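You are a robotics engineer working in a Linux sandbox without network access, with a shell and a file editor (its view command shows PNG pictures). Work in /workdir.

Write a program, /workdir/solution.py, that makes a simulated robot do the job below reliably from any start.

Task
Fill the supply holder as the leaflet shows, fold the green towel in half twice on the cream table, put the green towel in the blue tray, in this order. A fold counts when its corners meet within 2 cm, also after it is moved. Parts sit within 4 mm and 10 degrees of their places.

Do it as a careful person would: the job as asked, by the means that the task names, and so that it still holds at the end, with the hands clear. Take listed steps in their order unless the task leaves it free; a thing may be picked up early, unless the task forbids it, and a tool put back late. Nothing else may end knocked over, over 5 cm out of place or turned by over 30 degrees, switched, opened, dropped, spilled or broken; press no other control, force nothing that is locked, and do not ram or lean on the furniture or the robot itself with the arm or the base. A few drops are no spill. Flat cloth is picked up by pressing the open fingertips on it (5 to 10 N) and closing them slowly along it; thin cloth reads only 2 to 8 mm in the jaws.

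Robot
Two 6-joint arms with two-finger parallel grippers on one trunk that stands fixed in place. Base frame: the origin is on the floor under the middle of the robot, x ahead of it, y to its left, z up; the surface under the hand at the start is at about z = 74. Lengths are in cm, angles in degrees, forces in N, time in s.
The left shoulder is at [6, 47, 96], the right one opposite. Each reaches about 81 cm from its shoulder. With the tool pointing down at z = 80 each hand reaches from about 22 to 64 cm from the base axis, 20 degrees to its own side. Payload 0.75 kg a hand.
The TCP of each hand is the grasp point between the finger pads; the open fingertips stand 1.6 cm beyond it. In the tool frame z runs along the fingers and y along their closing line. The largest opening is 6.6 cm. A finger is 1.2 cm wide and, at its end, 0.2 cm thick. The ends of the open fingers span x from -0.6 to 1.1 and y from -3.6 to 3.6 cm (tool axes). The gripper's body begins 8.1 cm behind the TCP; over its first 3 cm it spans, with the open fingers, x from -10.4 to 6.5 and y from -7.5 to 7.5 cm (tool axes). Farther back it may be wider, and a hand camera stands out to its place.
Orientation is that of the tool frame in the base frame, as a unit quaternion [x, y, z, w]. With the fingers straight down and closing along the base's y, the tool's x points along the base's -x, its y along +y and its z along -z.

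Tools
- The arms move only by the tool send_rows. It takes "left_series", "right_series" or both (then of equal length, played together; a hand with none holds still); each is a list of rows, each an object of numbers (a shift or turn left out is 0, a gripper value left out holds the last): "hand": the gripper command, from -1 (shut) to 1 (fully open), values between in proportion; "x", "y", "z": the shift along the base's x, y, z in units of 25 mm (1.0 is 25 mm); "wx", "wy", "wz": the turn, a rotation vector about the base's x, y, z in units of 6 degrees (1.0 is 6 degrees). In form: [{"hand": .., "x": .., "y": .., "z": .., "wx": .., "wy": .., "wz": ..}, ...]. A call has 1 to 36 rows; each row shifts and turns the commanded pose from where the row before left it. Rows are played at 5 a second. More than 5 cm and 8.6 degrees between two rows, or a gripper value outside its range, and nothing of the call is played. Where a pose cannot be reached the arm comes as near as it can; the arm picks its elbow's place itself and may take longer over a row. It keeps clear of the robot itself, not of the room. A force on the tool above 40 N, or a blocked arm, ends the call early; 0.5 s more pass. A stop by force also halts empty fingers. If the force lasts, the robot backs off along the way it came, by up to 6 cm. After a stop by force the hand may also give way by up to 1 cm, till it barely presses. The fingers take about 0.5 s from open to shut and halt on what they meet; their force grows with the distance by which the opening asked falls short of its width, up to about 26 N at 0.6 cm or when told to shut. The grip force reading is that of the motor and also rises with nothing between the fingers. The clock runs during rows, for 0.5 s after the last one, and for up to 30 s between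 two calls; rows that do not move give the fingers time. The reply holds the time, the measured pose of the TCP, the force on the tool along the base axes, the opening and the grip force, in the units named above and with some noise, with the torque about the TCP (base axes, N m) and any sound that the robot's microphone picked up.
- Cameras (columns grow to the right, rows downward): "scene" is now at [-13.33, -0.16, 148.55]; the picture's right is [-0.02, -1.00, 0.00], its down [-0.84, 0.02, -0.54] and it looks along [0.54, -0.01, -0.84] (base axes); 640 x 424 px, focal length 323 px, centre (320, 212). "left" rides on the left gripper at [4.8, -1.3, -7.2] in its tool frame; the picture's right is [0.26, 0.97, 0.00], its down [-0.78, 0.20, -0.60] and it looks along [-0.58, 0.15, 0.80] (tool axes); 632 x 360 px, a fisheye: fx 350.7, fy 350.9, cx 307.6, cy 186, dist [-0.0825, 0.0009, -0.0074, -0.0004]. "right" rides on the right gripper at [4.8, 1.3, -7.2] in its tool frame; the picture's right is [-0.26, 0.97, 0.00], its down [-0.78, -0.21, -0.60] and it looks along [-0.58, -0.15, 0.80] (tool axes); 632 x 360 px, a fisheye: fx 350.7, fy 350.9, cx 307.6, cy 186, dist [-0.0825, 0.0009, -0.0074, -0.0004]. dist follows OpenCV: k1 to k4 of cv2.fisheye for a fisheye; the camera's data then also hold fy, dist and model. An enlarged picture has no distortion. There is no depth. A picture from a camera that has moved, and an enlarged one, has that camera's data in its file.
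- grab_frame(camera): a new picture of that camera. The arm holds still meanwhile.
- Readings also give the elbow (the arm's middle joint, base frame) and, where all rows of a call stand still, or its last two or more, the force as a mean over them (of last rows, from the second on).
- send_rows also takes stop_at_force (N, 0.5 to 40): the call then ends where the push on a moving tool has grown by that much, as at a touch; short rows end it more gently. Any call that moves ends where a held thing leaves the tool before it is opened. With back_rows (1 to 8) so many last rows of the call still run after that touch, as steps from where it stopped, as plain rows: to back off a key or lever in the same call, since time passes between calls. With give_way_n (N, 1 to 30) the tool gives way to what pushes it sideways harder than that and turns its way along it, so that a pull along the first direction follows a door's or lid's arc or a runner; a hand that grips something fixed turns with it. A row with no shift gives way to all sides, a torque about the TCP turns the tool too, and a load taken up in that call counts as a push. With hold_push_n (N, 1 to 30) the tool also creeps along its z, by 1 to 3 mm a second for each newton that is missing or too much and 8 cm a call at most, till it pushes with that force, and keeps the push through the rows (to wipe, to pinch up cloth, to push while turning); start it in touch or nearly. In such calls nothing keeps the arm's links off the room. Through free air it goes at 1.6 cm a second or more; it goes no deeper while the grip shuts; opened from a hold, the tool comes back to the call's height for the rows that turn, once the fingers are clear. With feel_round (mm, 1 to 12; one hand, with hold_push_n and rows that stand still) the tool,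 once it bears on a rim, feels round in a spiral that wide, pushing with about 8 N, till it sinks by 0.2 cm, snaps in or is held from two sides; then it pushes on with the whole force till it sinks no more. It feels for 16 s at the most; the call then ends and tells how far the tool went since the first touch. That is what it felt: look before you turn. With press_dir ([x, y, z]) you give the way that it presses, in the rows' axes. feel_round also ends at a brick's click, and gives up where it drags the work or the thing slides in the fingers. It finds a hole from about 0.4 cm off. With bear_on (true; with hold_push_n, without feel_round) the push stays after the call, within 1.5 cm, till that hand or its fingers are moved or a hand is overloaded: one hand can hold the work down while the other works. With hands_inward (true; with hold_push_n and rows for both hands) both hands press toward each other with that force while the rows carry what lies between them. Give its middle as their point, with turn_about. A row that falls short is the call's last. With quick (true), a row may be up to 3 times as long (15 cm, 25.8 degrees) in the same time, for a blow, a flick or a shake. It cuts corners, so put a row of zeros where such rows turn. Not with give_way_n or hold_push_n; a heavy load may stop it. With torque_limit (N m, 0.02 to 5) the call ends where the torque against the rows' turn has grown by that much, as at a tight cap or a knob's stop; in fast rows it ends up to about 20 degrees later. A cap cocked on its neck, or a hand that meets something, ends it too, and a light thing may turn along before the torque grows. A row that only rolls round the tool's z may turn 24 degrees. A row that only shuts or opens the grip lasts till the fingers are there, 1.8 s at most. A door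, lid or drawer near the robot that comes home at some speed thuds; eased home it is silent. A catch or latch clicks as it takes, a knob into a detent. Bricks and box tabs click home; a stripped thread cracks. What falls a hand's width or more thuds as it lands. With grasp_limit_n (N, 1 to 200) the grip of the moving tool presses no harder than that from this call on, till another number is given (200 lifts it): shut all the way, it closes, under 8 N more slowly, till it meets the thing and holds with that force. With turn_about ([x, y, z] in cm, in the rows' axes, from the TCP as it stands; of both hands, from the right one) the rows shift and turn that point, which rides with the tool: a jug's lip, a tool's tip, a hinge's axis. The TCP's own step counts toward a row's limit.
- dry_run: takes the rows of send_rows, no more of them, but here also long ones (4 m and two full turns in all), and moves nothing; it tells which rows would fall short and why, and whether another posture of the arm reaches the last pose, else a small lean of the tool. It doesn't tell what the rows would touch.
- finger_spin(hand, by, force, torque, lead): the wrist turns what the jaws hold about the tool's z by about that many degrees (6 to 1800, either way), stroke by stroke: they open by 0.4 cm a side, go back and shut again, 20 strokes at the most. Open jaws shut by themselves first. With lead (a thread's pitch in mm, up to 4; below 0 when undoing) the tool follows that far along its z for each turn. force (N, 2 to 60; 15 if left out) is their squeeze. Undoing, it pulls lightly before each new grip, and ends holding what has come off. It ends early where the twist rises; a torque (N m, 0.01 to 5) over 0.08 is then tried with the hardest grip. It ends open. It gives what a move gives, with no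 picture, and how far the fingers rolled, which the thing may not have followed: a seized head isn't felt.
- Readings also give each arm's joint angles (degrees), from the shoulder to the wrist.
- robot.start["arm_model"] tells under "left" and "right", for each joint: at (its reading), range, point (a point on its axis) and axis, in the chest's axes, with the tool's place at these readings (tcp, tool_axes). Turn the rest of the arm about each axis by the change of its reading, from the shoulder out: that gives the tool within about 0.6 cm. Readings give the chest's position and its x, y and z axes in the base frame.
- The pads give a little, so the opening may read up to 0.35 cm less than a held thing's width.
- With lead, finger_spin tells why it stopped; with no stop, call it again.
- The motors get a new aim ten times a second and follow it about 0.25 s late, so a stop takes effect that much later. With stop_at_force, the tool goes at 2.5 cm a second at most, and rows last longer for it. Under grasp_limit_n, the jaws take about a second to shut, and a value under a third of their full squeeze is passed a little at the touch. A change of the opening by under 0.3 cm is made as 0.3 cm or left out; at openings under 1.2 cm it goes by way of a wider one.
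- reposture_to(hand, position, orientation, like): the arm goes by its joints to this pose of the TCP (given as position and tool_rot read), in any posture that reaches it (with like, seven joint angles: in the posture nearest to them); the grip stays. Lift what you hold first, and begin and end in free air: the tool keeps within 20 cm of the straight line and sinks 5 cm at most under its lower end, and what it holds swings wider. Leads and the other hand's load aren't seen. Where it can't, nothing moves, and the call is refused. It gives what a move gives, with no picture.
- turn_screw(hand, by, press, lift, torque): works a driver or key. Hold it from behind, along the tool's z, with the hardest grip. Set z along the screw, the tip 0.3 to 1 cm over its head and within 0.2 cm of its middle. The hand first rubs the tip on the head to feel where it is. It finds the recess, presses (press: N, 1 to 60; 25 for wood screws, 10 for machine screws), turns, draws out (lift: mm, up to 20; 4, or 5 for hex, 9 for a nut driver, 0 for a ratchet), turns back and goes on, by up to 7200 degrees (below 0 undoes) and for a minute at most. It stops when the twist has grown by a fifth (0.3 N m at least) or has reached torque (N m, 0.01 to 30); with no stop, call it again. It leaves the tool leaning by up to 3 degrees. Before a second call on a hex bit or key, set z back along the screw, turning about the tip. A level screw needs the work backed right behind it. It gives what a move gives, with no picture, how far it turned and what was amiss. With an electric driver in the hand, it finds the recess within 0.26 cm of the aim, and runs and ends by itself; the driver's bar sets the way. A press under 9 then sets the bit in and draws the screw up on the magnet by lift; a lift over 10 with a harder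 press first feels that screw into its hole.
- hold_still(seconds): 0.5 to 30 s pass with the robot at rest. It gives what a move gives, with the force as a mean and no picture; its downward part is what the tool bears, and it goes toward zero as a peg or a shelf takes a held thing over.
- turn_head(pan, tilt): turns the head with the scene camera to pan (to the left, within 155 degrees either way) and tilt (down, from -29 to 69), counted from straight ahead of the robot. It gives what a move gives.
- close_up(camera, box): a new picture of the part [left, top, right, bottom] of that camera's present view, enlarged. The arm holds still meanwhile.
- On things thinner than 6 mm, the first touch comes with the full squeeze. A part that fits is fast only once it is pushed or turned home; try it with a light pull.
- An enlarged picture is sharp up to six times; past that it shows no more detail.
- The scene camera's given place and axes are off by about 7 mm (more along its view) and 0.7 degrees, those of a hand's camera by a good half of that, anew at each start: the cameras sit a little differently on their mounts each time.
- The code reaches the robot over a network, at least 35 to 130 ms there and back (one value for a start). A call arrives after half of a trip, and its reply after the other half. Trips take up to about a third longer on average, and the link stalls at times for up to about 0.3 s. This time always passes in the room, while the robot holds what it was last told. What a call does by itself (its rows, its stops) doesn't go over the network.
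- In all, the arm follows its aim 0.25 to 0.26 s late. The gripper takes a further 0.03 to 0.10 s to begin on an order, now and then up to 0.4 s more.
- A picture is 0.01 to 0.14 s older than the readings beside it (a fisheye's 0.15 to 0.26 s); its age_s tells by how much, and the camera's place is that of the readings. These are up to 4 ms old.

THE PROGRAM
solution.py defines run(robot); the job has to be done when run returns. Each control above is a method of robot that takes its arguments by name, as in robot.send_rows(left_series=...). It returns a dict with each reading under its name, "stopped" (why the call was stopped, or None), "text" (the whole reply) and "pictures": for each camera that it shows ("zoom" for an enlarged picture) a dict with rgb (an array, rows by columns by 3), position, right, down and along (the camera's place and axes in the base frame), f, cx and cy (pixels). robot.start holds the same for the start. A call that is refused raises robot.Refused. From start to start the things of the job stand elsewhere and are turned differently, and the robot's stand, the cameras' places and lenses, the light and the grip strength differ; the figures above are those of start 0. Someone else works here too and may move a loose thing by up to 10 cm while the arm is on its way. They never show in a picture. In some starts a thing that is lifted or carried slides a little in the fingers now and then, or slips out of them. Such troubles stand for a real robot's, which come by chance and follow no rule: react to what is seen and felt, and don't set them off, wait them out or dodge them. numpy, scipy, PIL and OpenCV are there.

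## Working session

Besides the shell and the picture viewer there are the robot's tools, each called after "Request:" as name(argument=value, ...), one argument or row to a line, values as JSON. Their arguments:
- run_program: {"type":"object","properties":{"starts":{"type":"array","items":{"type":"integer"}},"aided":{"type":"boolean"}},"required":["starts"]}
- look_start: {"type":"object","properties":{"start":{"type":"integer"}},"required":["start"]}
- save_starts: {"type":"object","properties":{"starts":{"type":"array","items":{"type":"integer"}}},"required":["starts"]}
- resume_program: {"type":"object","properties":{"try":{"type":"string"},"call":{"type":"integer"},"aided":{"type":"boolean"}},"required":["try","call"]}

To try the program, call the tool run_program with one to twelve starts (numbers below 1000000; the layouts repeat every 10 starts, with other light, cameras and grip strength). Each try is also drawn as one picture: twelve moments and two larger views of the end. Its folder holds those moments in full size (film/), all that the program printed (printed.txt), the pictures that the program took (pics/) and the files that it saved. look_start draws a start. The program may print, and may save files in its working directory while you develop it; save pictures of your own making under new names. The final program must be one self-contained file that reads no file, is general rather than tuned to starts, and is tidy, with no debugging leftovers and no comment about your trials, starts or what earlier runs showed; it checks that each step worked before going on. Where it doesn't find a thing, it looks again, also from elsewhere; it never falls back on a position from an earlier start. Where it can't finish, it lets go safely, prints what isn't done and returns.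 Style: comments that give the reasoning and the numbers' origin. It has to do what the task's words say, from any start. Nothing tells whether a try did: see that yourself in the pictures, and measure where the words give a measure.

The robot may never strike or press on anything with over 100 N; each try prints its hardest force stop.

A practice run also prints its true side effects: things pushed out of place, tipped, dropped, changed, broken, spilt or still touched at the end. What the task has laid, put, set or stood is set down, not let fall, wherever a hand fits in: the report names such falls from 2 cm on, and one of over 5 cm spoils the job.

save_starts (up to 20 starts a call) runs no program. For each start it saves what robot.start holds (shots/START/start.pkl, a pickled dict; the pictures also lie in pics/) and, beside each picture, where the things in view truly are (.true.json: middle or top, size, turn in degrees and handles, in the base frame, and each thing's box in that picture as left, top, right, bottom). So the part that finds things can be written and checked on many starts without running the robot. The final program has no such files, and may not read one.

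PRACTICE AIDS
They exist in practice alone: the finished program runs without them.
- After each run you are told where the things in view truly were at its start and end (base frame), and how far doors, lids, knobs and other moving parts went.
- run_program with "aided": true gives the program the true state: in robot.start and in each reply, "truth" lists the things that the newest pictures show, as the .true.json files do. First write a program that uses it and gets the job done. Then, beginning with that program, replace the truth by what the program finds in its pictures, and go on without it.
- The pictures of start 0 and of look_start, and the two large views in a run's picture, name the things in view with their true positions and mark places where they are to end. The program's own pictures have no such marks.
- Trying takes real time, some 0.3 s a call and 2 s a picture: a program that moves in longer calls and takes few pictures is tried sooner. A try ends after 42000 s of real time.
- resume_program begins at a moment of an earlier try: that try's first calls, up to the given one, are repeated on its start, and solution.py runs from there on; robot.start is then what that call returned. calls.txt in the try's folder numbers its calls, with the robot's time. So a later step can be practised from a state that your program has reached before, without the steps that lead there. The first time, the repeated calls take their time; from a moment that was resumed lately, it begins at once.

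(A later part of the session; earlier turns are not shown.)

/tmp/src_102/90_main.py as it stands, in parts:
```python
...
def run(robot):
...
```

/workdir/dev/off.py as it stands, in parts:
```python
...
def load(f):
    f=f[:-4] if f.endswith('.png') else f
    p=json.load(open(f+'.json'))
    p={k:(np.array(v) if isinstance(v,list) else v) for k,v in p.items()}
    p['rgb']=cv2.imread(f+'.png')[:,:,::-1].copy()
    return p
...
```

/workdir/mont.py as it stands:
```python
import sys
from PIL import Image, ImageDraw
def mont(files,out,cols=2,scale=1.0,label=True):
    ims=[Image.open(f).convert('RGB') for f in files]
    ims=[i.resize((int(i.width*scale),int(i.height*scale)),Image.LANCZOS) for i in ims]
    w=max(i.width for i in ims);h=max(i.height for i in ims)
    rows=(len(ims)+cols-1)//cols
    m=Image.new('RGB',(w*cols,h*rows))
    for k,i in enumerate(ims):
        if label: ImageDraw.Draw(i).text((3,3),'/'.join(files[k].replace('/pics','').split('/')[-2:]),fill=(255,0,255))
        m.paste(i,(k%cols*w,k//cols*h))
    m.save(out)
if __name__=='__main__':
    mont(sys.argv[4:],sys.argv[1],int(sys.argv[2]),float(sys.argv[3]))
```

```bash
cd /workdir && for d in runs/091_start42[024-9] runs/100_* runs/102_*; do echo -n "$d: "; grep -E "SW end|jiggled" $d/log.txt | tail -n +2 | sed -E 's/.*SW end w ([0-9.]+).* in ([0-9.-]+).*/end \1 in \2/; s/.*jiggled/j/' | tr '\n' ';'; echo; done; for d in runs/096_* runs/103_*; do echo -n "$d "; python3 - $d <<'E'
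import sys
L=[l.split() for l in open(sys.argv[1]+'/calls.txt') if l[0].isdigit()]
k=max(i for i,l in enumerate(L) if l[3]=='grab_frame')
t=[float(l[1]) for l in L]
print(' '.join('c' if L[i][3]=='close_up' else '%.1f'%(t[i]-t[i-1]) for i in range(k+10,min(k+40,len(L)))))
E
done
```

```text
runs/091_start420: end 1.17 in 5.02;j 0.92 1.6;j 0.32 2.23;
runs/091_start422: end 1.08 in 5.08;j 0.91 1.38;j 0.36 2.55;
runs/091_start424: end 1.08 in 4.78;j 0.97 1.62;j 0.33 2.54;
runs/091_start425: end 1.01 in 5.13;j 0.9 1.3;j 0.35 2.44;
runs/091_start426: end 1.16 in 4.61;j 0.35 2.08;
runs/091_start427: end 1.06 in 4.91;j 0.72 1.29;j 0.34 2.13;
runs/091_start428: end 1.23 in 4.87;j 0.33 2.02;
runs/091_start429: end 1.22 in 5.1;j 1.06 1.87;j 0.34 2.56;
runs/100_start447: end 1.06 in 5.07;j 0.96 0.97;j 0.3 2.23;
runs/100_start514: end 0.94 in 4.83;
runs/100_start517: end 1.08 in 4.72;j 0.92 1.25;j 0.35 2.39;
runs/100_start518: end 1.14 in 4.84;j 0.31 1.97;
runs/100_start519: end 1.06 in 4.87;j 0.96 1.55;j 0.34 2.39;
runs/100_start523: end 1.04 in 5.07;j 0.3 1.51;
runs/100_start527: end 0.5 in 4.81;
runs/100_start528: end 1.09 in 4.59;j 0.32 2.06;
runs/100_start531: end 1.03 in 4.77;j 0.84 1.69;j 0.32 2.36;
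runs/100_start536: end 1.09 in 4.88;j 0.31 1.89;
runs/100_start539: end 1.22 in 4.76;j 0.34 1.87;
runs/100_start550: end 0.35 in 4.83;
runs/102_start415: end 1.18 in 4.78;j 0.35 1.93;
runs/102_start446: end 1.04 in 4.72;j 0.32 1.82;
runs/102_start447: end 1.25 in 4.66;j 0.79 1.29;j 0.33 2.59;
runs/102_start517: end 0.71 in 4.47;
runs/102_start518: end 1.04 in 4.88;j 0.31 1.92;
runs/102_start527: end 0.7 in 4.81;
runs/096_start440 c 1.3 1.0 1.8 1.7 3.0 0.8 1.2 1.3 1.5 1.4 3.6 3.1 2.6 3.2 1.8 2.6 c c 2.3 1.6 1.0 1.7 1.8 2.0 2.6 c c 2.5 1.4
runs/096_start441 c 1.0 1.0 1.8 1.7 3.0 0.7 1.2 1.4 0.9 1.4 3.6 2.9 2.6 3.2 1.7 2.6 c c 2.3 1.4 1.0 1.8 1.7 2.0 2.5 c c 2.3 1.4
runs/096_start442 c 1.1 1.0 1.8 1.8 3.0 0.8 1.3 1.4 1.0 1.6 2.0 1.0 1.6 1.4 0.9 1.4 1.2 1.0 1.7 3.6 3.0 2.6 3.4 1.2 2.6 c c 2.3 1.4
runs/096_start443 c 1.2 1.0 1.7 1.8 2.9 0.8 1.3 1.7 1.5 1.3 1.4 0.9 1.4 3.5 3.0 2.5 3.4 1.3 2.6 c c 2.3 1.4 0.9 1.8 1.7 2.1 2.6 c
runs/096_start444 c 1.5 1.0 1.8 1.7 3.0 0.8 1.1 2.1 1.8 1.4 1.3 1.0 6.0 3.5 3.0 2.6 3.2 1.4 2.5 c c 2.3 1.6 1.0 1.8 1.7 1.8 2.6 c
runs/096_start445 c 1.1 0.9 1.8 1.8 2.9 0.8 1.2 2.2 1.0 1.3 1.4 1.0 1.4 3.5 3.0 2.6 3.2 1.8 2.7 c c 2.1 1.4 0.9 1.8 1.8 1.9 2.4 c
runs/096_start446 c 1.3 1.0 1.7 1.8 3.0 0.7 1.2 1.5 1.0 1.6 3.5 3.0 2.6 3.2 1.3 2.6 c c 2.3 1.4 1.0 1.8 1.7 2.2 2.7 c c 2.5 1.4
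runs/096_start447 1.0
runs/096_start448 c 1.1 1.1 1.8 1.8 3.0 0.8 1.2 1.4 1.1 1.4 3.6 3.0 2.7 3.3 1.4 2.6 c c 2.4 1.6 1.0 1.8 1.9 2.2 2.6 c c 2.5 1.7
runs/096_start449 c 1.3 1.0 1.7 1.8 2.9 0.8 1.1 1.2 1.2 1.1 3.6 3.0 2.6 3.2 1.3 2.7 c c 2.5 1.6 1.0 1.7 1.8 1.5 2.6 c c 2.5 1.5
runs/103_start450 c 1.0 1.0 1.8 1.8 2.9 0.8 1.6 1.4 1.1 1.4 3.6 2.9 2.6 3.2 1.3 2.6 c c 2.4 1.4 1.0 1.8 1.9 2.2 2.6 c c 2.3 1.4
runs/103_start451 c 1.1 0.9 1.8 1.8 3.5 0.7 1.4 2.3 1.0 1.4 3.7 3.0 2.7 3.2 1.8 2.6 c c 2.1 1.4 1.0 1.8 1.7 2.4 2.6 c c 2.5 1.4
runs/103_start452 c 1.1 1.0 1.8 1.8 2.9 0.8 1.2 1.6 1.5 1.4 1.2 1.0 1.5 1.2 1.0 1.4 1.6 0.9 1.2 3.8 3.2 2.6 3.4 1.3 2.8 c c 2.5 1.4
runs/103_start453 c 1.2 1.0 1.8 1.9 3.5 0.8 1.3 6.0 1.0 1.4 3.6 3.3 2.6 3.4 1.5 2.6 c c 2.4 1.4 1.0 1.8 1.8 2.3 2.6 c c 2.6 1.4
runs/103_start454 c 1.0 1.0 1.8 1.7 3.5 0.8 1.3 1.2 1.5 1.3 1.2 1.0 1.1 3.6 3.0 2.5 3.2 1.3 2.6 c c 2.3 1.6 0.9 1.8 1.7 1.8 2.6 c
runs/103_start455 c 1.1 1.0 1.8 1.7 3.0 0.8 1.2 2.6 1.5 1.4 3.6 3.0 2.8 3.2 1.8 2.8 c c 2.1 1.6 1.0 1.8 1.8 1.9 2.6 c c 2.3 1.4
runs/103_start456 c 1.3 1.0 1.8 1.9 3.0 0.8 1.8 3.7 3.1 2.6 3.3 1.4 2.6 c c 2.4 1.6 1.0 1.9 1.8 2.0 2.6 c c 2.6 1.4 1.8 1.4 2.9
runs/103_start457 c 1.2 1.1 1.8 1.8 3.1 0.9 1.2 1.9 1.6 1.2 3.9 3.3 2.7 3.2 1.4 3.1 c c 2.7 1.5 1.0 1.8 1.9 1.6 3.1 c c 2.8 1.4
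runs/103_start458 c 1.2 1.0 1.7 1.7 3.0 0.7 1.2 1.5 1.0 1.9 3.6 3.0 2.5 3.1 1.4 2.3 c c 2.1 1.5 1.0 1.7 1.8 1.9 2.4 c c 2.3 1.4
runs/103_start459 c 1.3 0.9 1.8 1.7 3.0 0.7 1.2 1.6 1.0 1.1 1.4 0.9 1.4 5.9 1.0 5.9 3.7 3.0 2.6 3.1 1.4 2.5 c c 2.3 1.3 1.0 1.7 1.8
```

```bash
cd /workdir && python3 - <<'E'
import glob,subprocess
fs=[]
for s in (451,453,454,456,457,458):
    z=sorted(glob.glob(f'runs/103_start{s}/pics/*_zoom.png'))
    # last: tray overview, tray zoom, overview, towel zoom
    fs+= [z[-10],z[-7],z[-5],z[-1]]
print(fs)
subprocess.run(['python3','mont.py','/tmp/m.png','4','0.62']+fs)
E
```

```text
['runs/103_start451/pics/307_zoom.png', 'runs/103_start451/pics/333_zoom.png', 'runs/103_start451/pics/342_zoom.png', 'runs/103_start451/pics/352_zoom.png', 'runs/103_start453/pics/313_zoom.png', 'runs/103_start453/pics/339_zoom.png', 'runs/103_start453/pics/348_zoom.png', 'runs/103_start453/pics/358_zoom.png', 'runs/103_start454/pics/358_zoom.png', 'runs/103_start454/pics/387_zoom.png', 'runs/103_start454/pics/396_zoom.png', 'runs/103_start454/pics/406_zoom.png', 'runs/103_start456/pics/299_zoom.png', 'runs/103_start456/pics/322_zoom.png', 'runs/103_start456/pics/332_zoom.png', 'runs/103_start456/pics/341_zoom.png', 'runs/103_start457/pics/303_zoom.png', 'runs/103_start457/pics/329_zoom.png', 'runs/103_start457/pics/339_zoom.png', 'runs/103_start457/pics/348_zoom.png', 'runs/103_start458/pics/300_zoom.png', 'runs/103_start458/pics/326_zoom.png', 'runs/103_start458/pics/335_zoom.png', 'runs/103_start458/pics/345_zoom.png']
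```

View /tmp/m.png

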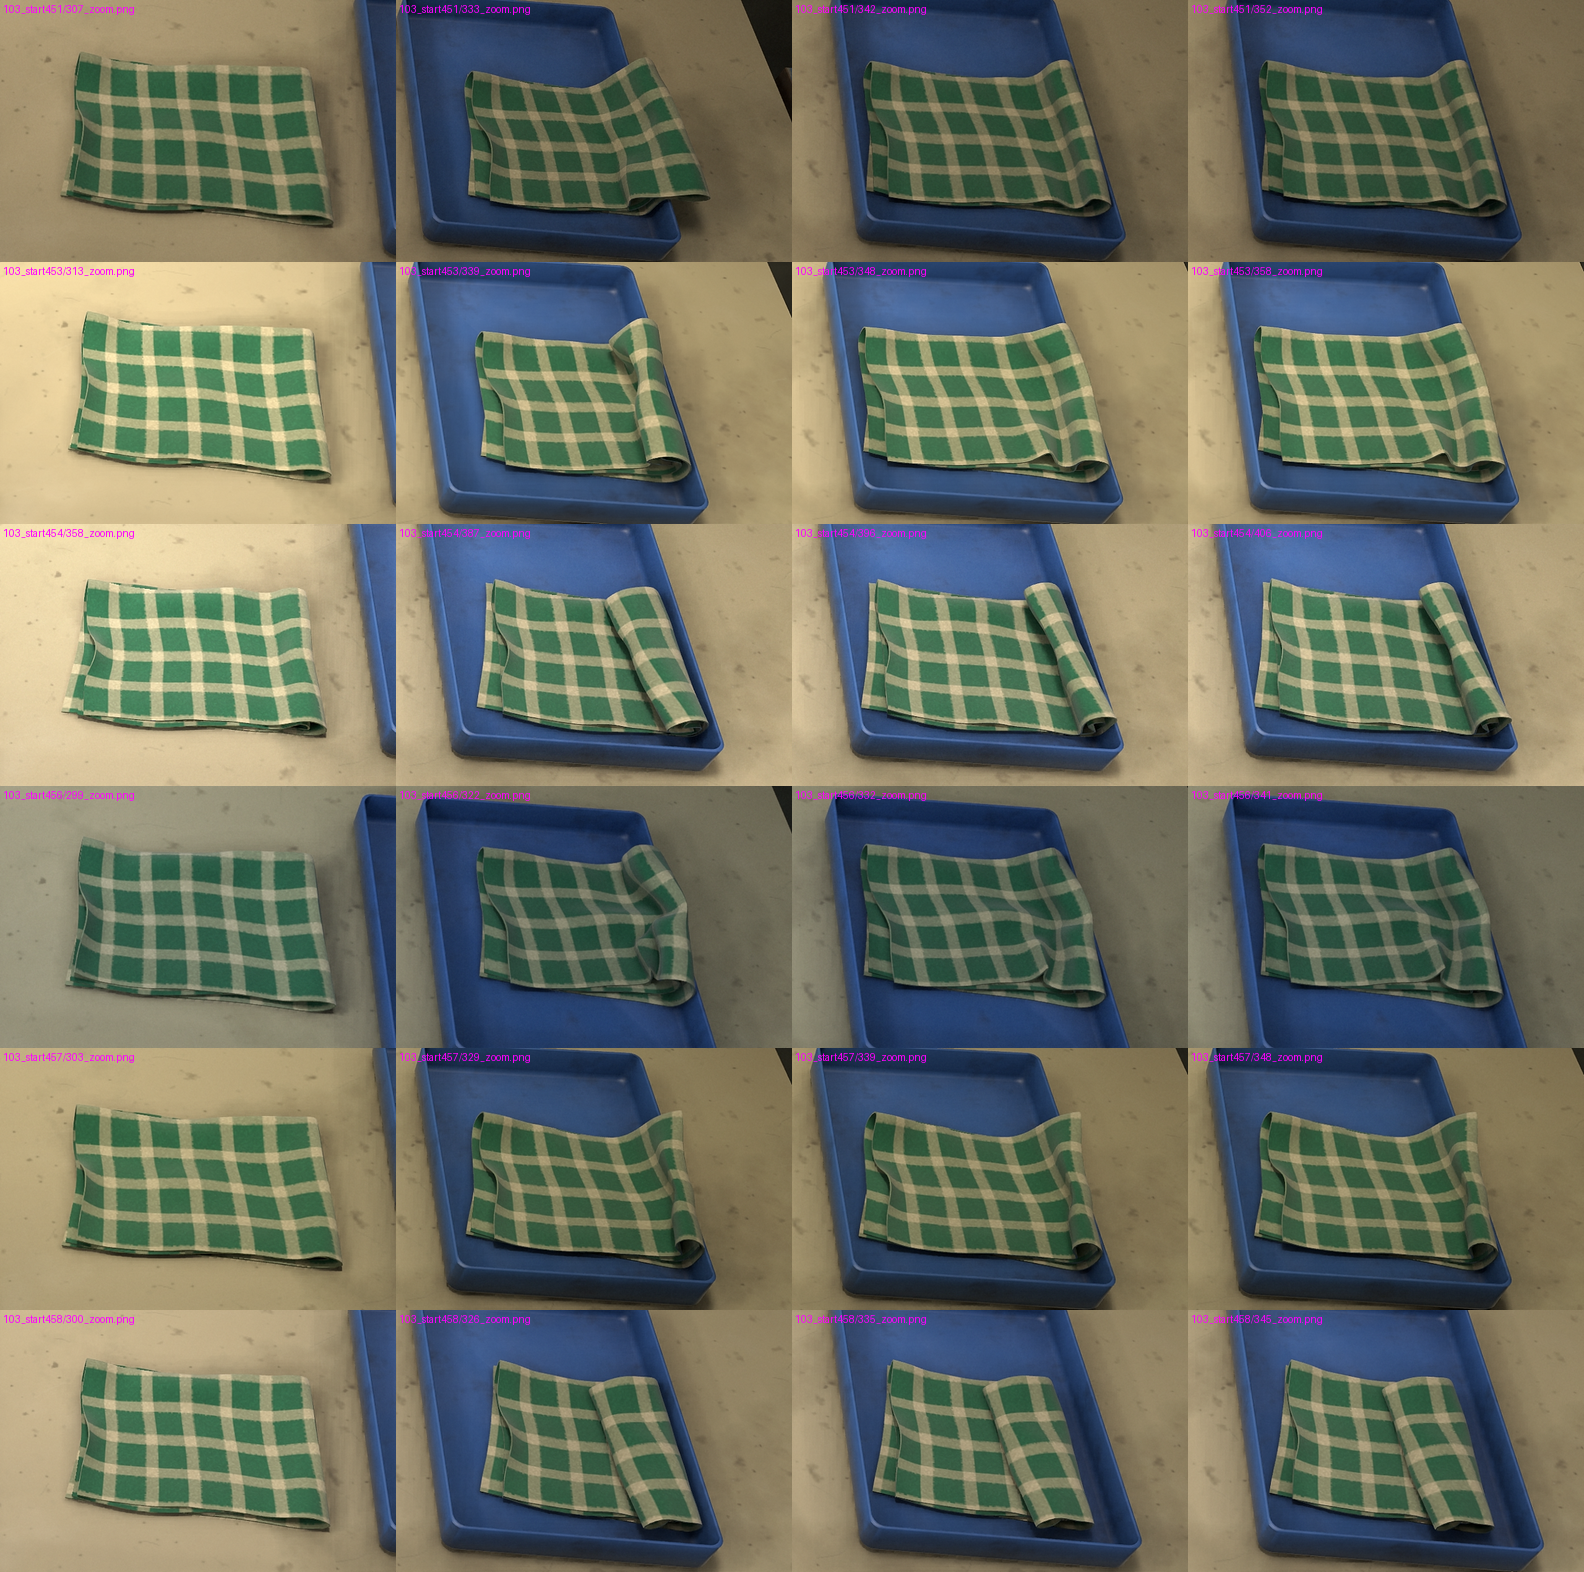

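```bash
cd /workdir && python3 - <<'E'
import glob,subprocess
fs=[]
for d in sorted(glob.glob('runs/096_*'))+sorted(glob.glob('runs/100_*'))+sorted(glob.glob('runs/102_*'))+[f'runs/103_start{s}' for s in (450,452,455,459)]:
    z=sorted(glob.glob(f'{d}/pics/*_zoom.png'))
    if z and '447' not in d: fs.append(z[-1])
print(len(fs))
subprocess.run(['python3','mont.py','/tmp/m.png','6','0.42']+fs)
E
diff <(sed -n '/folding the towel/,$p' dev/final_096.py) <(sed -n '/folding the towel/,$p' dev/final_103.py)
```

```text
29
31,41c31,32
<         """Move with cloth in the fingers. A move stops when the cloth settles flatter in them, so go on from there."""
<         for _ in range(4):
<             arm, poses = next(iter(paths.items()))
<             points = [arm.pose()[0]] + [pos for pos, _ in poses]
<             stopped = self.rig.move(paths, speed)
<             here = arm.pose()[0]
<             if not stopped and norm(here - points[-1]) < 2.5:
<                 return
<             leg = np.argmin([norm(here - a) + norm(b - here) - norm(b - a) for a, b in zip(points, points[1:])])
<             leg = min(leg + (not stopped), len(poses) - 1)   # no stop: that pose was out of reach
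<             paths = {arm: poses[leg:] for arm, poses in paths.items()}
---
>         if not self.rig.move(paths, speed, cloth=True):
>             raise Setback("the arm does not get through with the towel")
197,198c188,190
<         guide.go(tips(spot, 12, SLANTED), tips(spot, 5, SLANTED), speed=17, opening=0)
<         self.touch_down({guide: (spot, SLANTED)}, None, hold_push_n=6)
---
>         slanted = guide.reachable((x, -4), 5, SLANTED)[1]
>         guide.go(tips(spot, 12, slanted), tips(spot, 5, slanted), speed=17, opening=0)
>         self.touch_down({guide: (spot, slanted)}, None, hold_push_n=6)
204,205c196,197
<                     guide: [tips((x - 0.9, y), height, SLANTED) for y, *_ in path]}, speed=9)
<         guide.go(tips((x, -4), 5, SLANTED), tips((x - 3, 10), 14, SLANTED), guide.ready, speed=17)
---
>                     guide: [tips((x - 0.9, y), height, slanted) for y, *_ in path]}, speed=9)
>         guide.go(tips(guide.fingertips(), 5, slanted), tips((x - 3, 10), 14, slanted), guide.ready, speed=17)
226c218
<         self.carry({arm: [over(3.7, 1.5, -2)]}, speed=8)   # the gathered hem unrolls over these last centimetres
---
>         self.carry({arm: [over(3.65, 1.5, -2)]}, speed=8)   # the gathered hem unrolls over these last centimetres
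```

View /tmp/m.png

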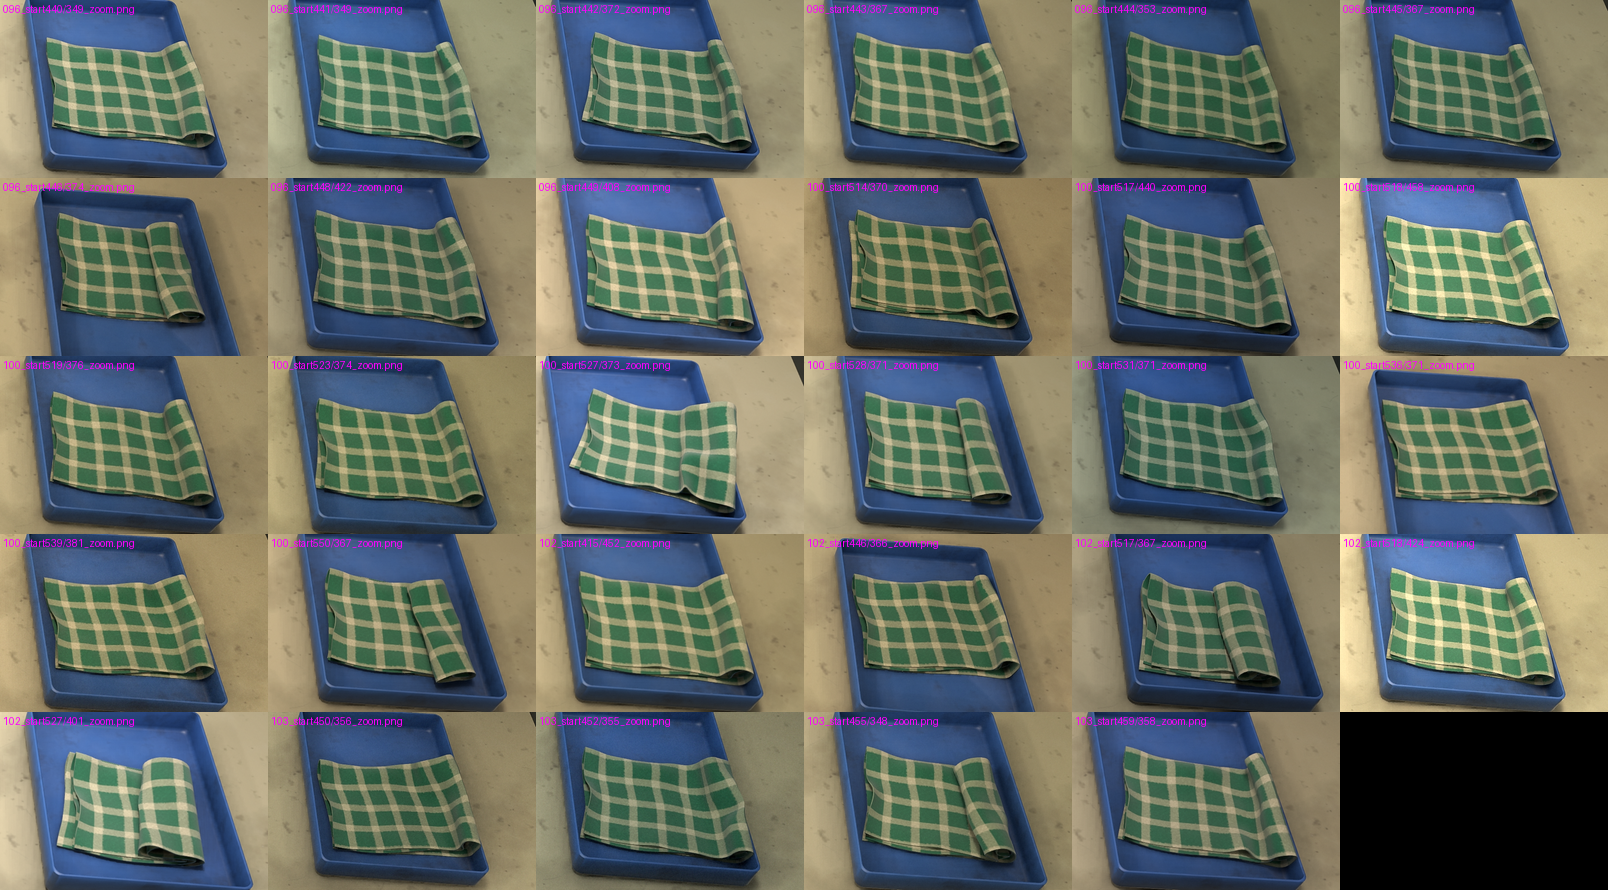

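```bash
cd /workdir
cp src/60_cloth.py dev/cloth_103.py; grep -h -E "guide |guided|slid " runs/102_*/log.txt | cut -c1-150; grep -h "SEEN folded twice" runs/102_*/log.txt | cut -c1-200; cat dev/mock.py; cat dev/ik.py | head -40; python3 -c "
import pickle;d=pickle.load(open('/workdir/shots/500/start.pkl','rb'));print(d['arm_model']['right']['range'],d['arm_model']['left']['point'][1]);import json;print([t for t in json.load(open('/workdir/shots/500/pics/000_scene.true.json')) if 'tray' in str(t) or 'table' in str(t)])"
```

```text
[629]   guide [ 0.13 -0.29  0.36] [-4.0, 2.7, 10.0] back [0. 0. 0.]
[645]   guided [40.28 -3.89 74.58] [-3.8, 7.1, 7.4]
[775] slid [-0.02  1.3   0.  ] [ 0.32 -0.01  0.53] [-4.9, -7.7, 9.6] None
[1020] slid [-0.01  2.32  0.  ] [ 0.15 -0.06  0.63] [-3.5, -3.6, 8.5] None
[491]   guide [ 0.45 -0.42  0.44] [-4.7, 3.2, 9.5] back [0. 0. 0.]
[508]   guided [39.66 -3.58 74.42] [-4.4, 7.8, 8.0]
[625] slid [-0.17  1.49  0.  ] [0.87 0.23 0.65] [-3.7, -7.4, 9.3] None
[859] slid [0.03 2.96 0.  ] [ 0.19 -0.07  0.76] [-3.4, -4.8, 9.4] None
[597]   guide [ 0.67 -0.46  0.45] [-4.1, 3.3, 11.2] back [ 0. -2.  0.]
[613]   guided [42.22 -3.51 74.64] [-4.1, 7.8, 10.2]
[745] slid [5.79 2.94 0.  ] [-0.01  1.13  0.61] [2.4, 4.2, 11.2] None
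[1015] slid [-0.02  2.18  0.  ] [0.41 0.05 0.57] [-3.0, -3.8, 9.2] None
[508]   guide [ 0.01 -0.26  0.37] [-3.1, 3.7, 12.7] back [  0. -14.   0.]
[521]   guided [45.21 -3.7  74.56] [-4.3, 7.4, 7.9]
[646] slid [ 4.9  -1.21  0.  ] [-0.13  1.53  0.86] [-7.5, -3.5, 10.9] None
[877] slid [0.03 2.98 0.  ] [ 0.5  -0.35  0.71] [-3.4, -3.2, 8.9] None
[577]   guide [ 0.37 -0.4   0.38] [-4.4, 3.9, 10.2] back [0. 0. 0.]
[594]   guided [39.61 -3.56 74.43] [-3.4, 6.9, 9.4]
[714] slid [2.27 2.55 0.  ] [0.43 0.22 0.52] [-6.2, -6.8, 9.8] None
[976] slid [-0.01  2.39  0.  ] [0.12 0.07 0.59] [-3.3, -4.6, 9.6] None
[556]   guide [-0.01 -0.07  0.45] [-4.1, 3.7, 11.7] back [  0. -10.   0.]
[570]   guided [45.29 -3.78 74.55] [-4.8, 7.8, 7.7]
[684] slid [5.78 1.59 0.  ] [0.08 1.01 0.78] [-7.9, -5.9, 9.3] None
[919] slid [0.   2.81 0.  ] [ 0.54 -0.47  0.72] [-4.2, -4.1, 11.1] None
[743] SEEN folded twice [14.92 20.06] [ 35.2   0.3  32.7 -19.8  47.9 -20.2  49.7  -1.3] [35.2, 0.5, 74.2]+[[0.5, -0.1, 0.2], [0.6, -0.6, 1.1], [0.2, -1.3, -0.1]] max 1.4 top 76.0
[791] SEEN folded twice [14.9 20.1] [ 34.6   0.9  34.1 -19.4  49.3 -18.3  49.2   0.7] [34.8, 1.2, 74.2]+[[0.4, -0.1, 0.2], [0.5, -0.5, 1.2], [0.3, -1.3, -0.1]] max 1.5 top 76.1
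[604] SEEN folded twice [14.96 20.32] [ 33.9   0.5  32.  -20.1  47.2 -19.9  48.5  -1. ] [33.7, 0.2, 74.2]+[[0.4, -0.3, 0.2], [0.3, -0.9, 1.0], [0.1, -1.3, -0.1]] max 1.4 top 76.0
[639] SEEN folded twice [14.8 20.3] [ 33.9   1.7  33.4 -19.2  48.5 -17.8  48.3   1.2] [33.6, 1.4, 74.2]+[[0.5, -0.3, 0.2], [0.3, -0.9, 1.0], [0.3, -1.3, -0.1]] max 1.4 top 76.1
[699] SEEN folded twice [14.88 20.3 ] [ 37.1   1.4  34.7 -19.4  48.8 -20.4  51.9  -1. ] [39.3, -0.7, 74.2]+[[-0.1, -1.1, 0.2], [0.3, -1.1, 1.1], [0.3, -1.6, -0.1]] max 1.6 top 76.1
[760] SEEN folded twice [14.84 20.28] [ 41.8   4.6  42.3 -16.3  57.1 -14.6  56.6   4.2] [44.0, 2.5, 74.2]+[[0.1, -1.1, 0.2], [0.5, -1.1, 1.1], [0.6, -1.5, -0.1]] max 1.6 top 76.0
[610] SEEN folded twice [14.82 20.33] [ 39.7   1.8  38.1 -19.   52.4 -19.3  55.    0. ] [39.4, 2.9, 74.2]+[[0.8, -0.5, 0.2], [0.9, -1.2, 0.9], [0.4, -1.3, -0.1]] max 1.7 top 76.8
[661] SEEN folded twice [14.9 20.4] [ 43.6   0.4  44.1 -20.5  58.2 -19.4  59.2  -0.1] [43.3, 1.7, 74.2]+[[0.8, -0.5, 0.2], [1.0, -1.2, 0.9], [0.6, -1.3, -0.1]] max 1.8 top 76.8
[684] SEEN folded twice [14.82 19.96] [ 33.9   0.1  32.  -20.4  47.3 -20.6  48.1  -1.6] [33.0, -0.3, 74.1]+[[0.1, -0.9, 0.3], [0.1, -1.4, 1.1], [0.2, -1.5, 0.0]] max 1.8 top 76.1
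[728] SEEN folded twice [14.7 19.9] [ 36.    2.6  35.1 -18.   50.4 -17.4  50.1   1.7] [35.1, 2.3, 74.1]+[[0.1, -0.9, 0.3], [0.1, -1.5, 1.2], [0.3, -1.6, 0.0]] max 1.9 top 76.2
[646] SEEN folded twice [15.16 20.  ] [ 41.    0.7  37.1 -19.7  52.4 -21.3  55.1  -2.8] [40.3, 1.0, 74.2]+[[-0.4, -1.5, 0.3], [-0.6, -1.9, 1.1], [0.2, -1.4, -0.1]] max 2.3 top 76.2
[698] SEEN folded twice [15.15 20.1 ] [ 45.4   2.3  44.9 -18.5  60.4 -17.6  59.7   1.3] [44.7, 2.7, 74.2]+[[-0.2, -1.5, 0.3], [-0.3, -2.0, 1.1], [0.5, -1.4, -0.1]] max 2.3 top 76.1
"""Smoke test of solution.py's cloth steps with a kinematic dummy robot (no physics)."""
import pickle,os,copy,sys,numpy as np
from scipy.spatial.transform import Rotation as Ro
src=open('/workdir/solution.py').read(); start=pickle.load(open('/workdir/shots/1/start.pkl','rb'))
os.makedirs('/tmp/mock',exist_ok=True); os.chdir('/tmp/mock')
G={'__name__':'sol'}; exec(compile(src,'solution.py','exec'),G)
class Robot:
    class Refused(Exception): pass
    def __init__(s):
        s.start=start; s.st={k:copy.deepcopy(v) for k,v in start.items() if k!='pictures'}; s.n=0
        s.st['truth']=[dict(name='green towel',own_corners=np.zeros((4,3)).tolist(),top_z=75,lies_open=1),dict(name='blue tray',centre=[45,-33,75])]
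    def reply(s,**k): s.n+=1; return dict(s.st,stopped=None,text='',**k)
    def send_rows(s,left_series=None,right_series=None,**o):
        for side,rows in (('left',left_series),('right',right_series)):
            if rows is None: continue
            assert 1<=len(rows)<=36,len(rows)
            for r in rows:
                d=np.array([r.get(k,0) for k in 'xyz'])*2.5; w=np.array([r.get(k,0) for k in('wx','wy','wz')])*6
                assert np.isfinite(d).all() and np.linalg.norm(d)<=5 and np.linalg.norm(w)<=8.6,(d,w)
                s.st[side+'_position']=(s.st[side+'_position']+d).tolist()
                s.st[side+'_tool_rot']=(Ro.from_rotvec(np.radians(w))*Ro.from_quat(s.st[side+'_tool_rot'])).as_quat().tolist()
                if 'hand' in r: assert -1<=r['hand']<=1; s.st[side+'_grip_width']=max(0.6,(r['hand']+1)*3.3)
        return s.reply()
    def dry_run(s,**k): return s.reply()
    def hold_still(s,**k): return s.reply()
    def turn_head(s,**k): return s.reply()
    def grab_frame(s,camera): return s.reply(pictures={camera:start['pictures'][camera]})
    def close_up(s,camera,box): return s.reply(pictures={'zoom':start['pictures'][camera]})
real=G['Folder'].find
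G['Folder'].find=lambda self,size,what,*a,**k: G['look_for'](self.rig,G['find_towel'],'towel')
G['sight_towel']=G['sight_thing']=lambda *a,**k: True
G['first_sighting']=G['check_unmoved']=lambda *a,**k: None
G['Arm'].rows=lambda self,steps:[G['row'](s) for s in steps]
G['Folder'].check_stowed=lambda s: None
def survey(rig):
    rig.aim_head(0,55); ov=rig.zoom(G['OVERVIEW']); tray=G['look_for'](rig,G['find_tray'],'tray')
    class F:
        def __init__(s): s.arm,s.rig=rig.left,rig
        def calibrate(s): pass
        def fill(s): pass
    return F(),G['Folder'](rig,30,tray)
G['survey']=survey
r=Robot(); G['run'](r); print('mock ok, calls',r.n)
import sys,pickle,numpy as np
sys.path.insert(0,'/workdir')
src=''.join(open(f'/workdir/src/{n}').read() for n in ('10_geometry.py','20_robot.py'))
exec(src)
np.set_printoptions(precision=1,suppress=True,linewidth=200)
class Rb: start=pickle.load(open('/workdir/shots/1/start.pkl','rb'))
rig=Rig(Rb)
def tips(p,R): return (np.asarray(p,float)-TIP*R[:,2],R)
def track(arm,poses,show=True):
    ang=np.array(arm.reading('joint angles'),float); p0,R0,_=arm._kinematics(ang); out=[]
    for p1,R1 in poses:
        w=rotvec(R1@R0.T)
        for s in np.linspace(0,1,12)[1:]:
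            pos,axes=p0+(p1-p0)*s,rot(w*s)@R0
            for _ in range(30):
                tcp,tool,J=arm._kinematics(ang); miss=np.r_[rotvec(axes@tool.T),pos-tcp]
                if norm(miss)<.05: break
                st=np.linalg.solve(J.T@J+1e-4*np.eye(6),J.T@miss); ang[arm.JOINTS]+=st/max(1,abs(st).max()/10)
        p0,R0=p1,R1; out.append(ang.copy())
        if show: print(p1,ang,round(norm(miss),1))
    return out
if __name__=='__main__':
    for fl in (0,180):
      for xt in (40,55):
        print('flip',fl,xt)
        T=lambda x,y,z,yaw,l=0:tips([x+xt-45,y,74+z],rot([0,0,yaw])@rot([l,0,0])@rot([0,0,fl])@DOWN)
        pre=[T(38,-10,15,-90*(fl>0)+180*(fl>0)*0,0)] if False else []
        if fl: pre=[tips([38,-10,90],rot([0,0,90])@DOWN)]
        track(rig.right,pre+[T(38,-3,0,0,4),T(46,-16,24,-45,10),T(54,-34,23,-90,15),T(49,-34,12,-90,30),T(44,-34,8,-90,40),T(40,-34,5.5,-90,48)])
[[-175.0, 175.0], [-104.0, 70.0], [0.0, 0.0], [2.0, 178.0], [-175.0, 175.0], [-105.0, 126.0], [-175.0, 175.0]] [6.0, 47.0, 0.0]
[]
```

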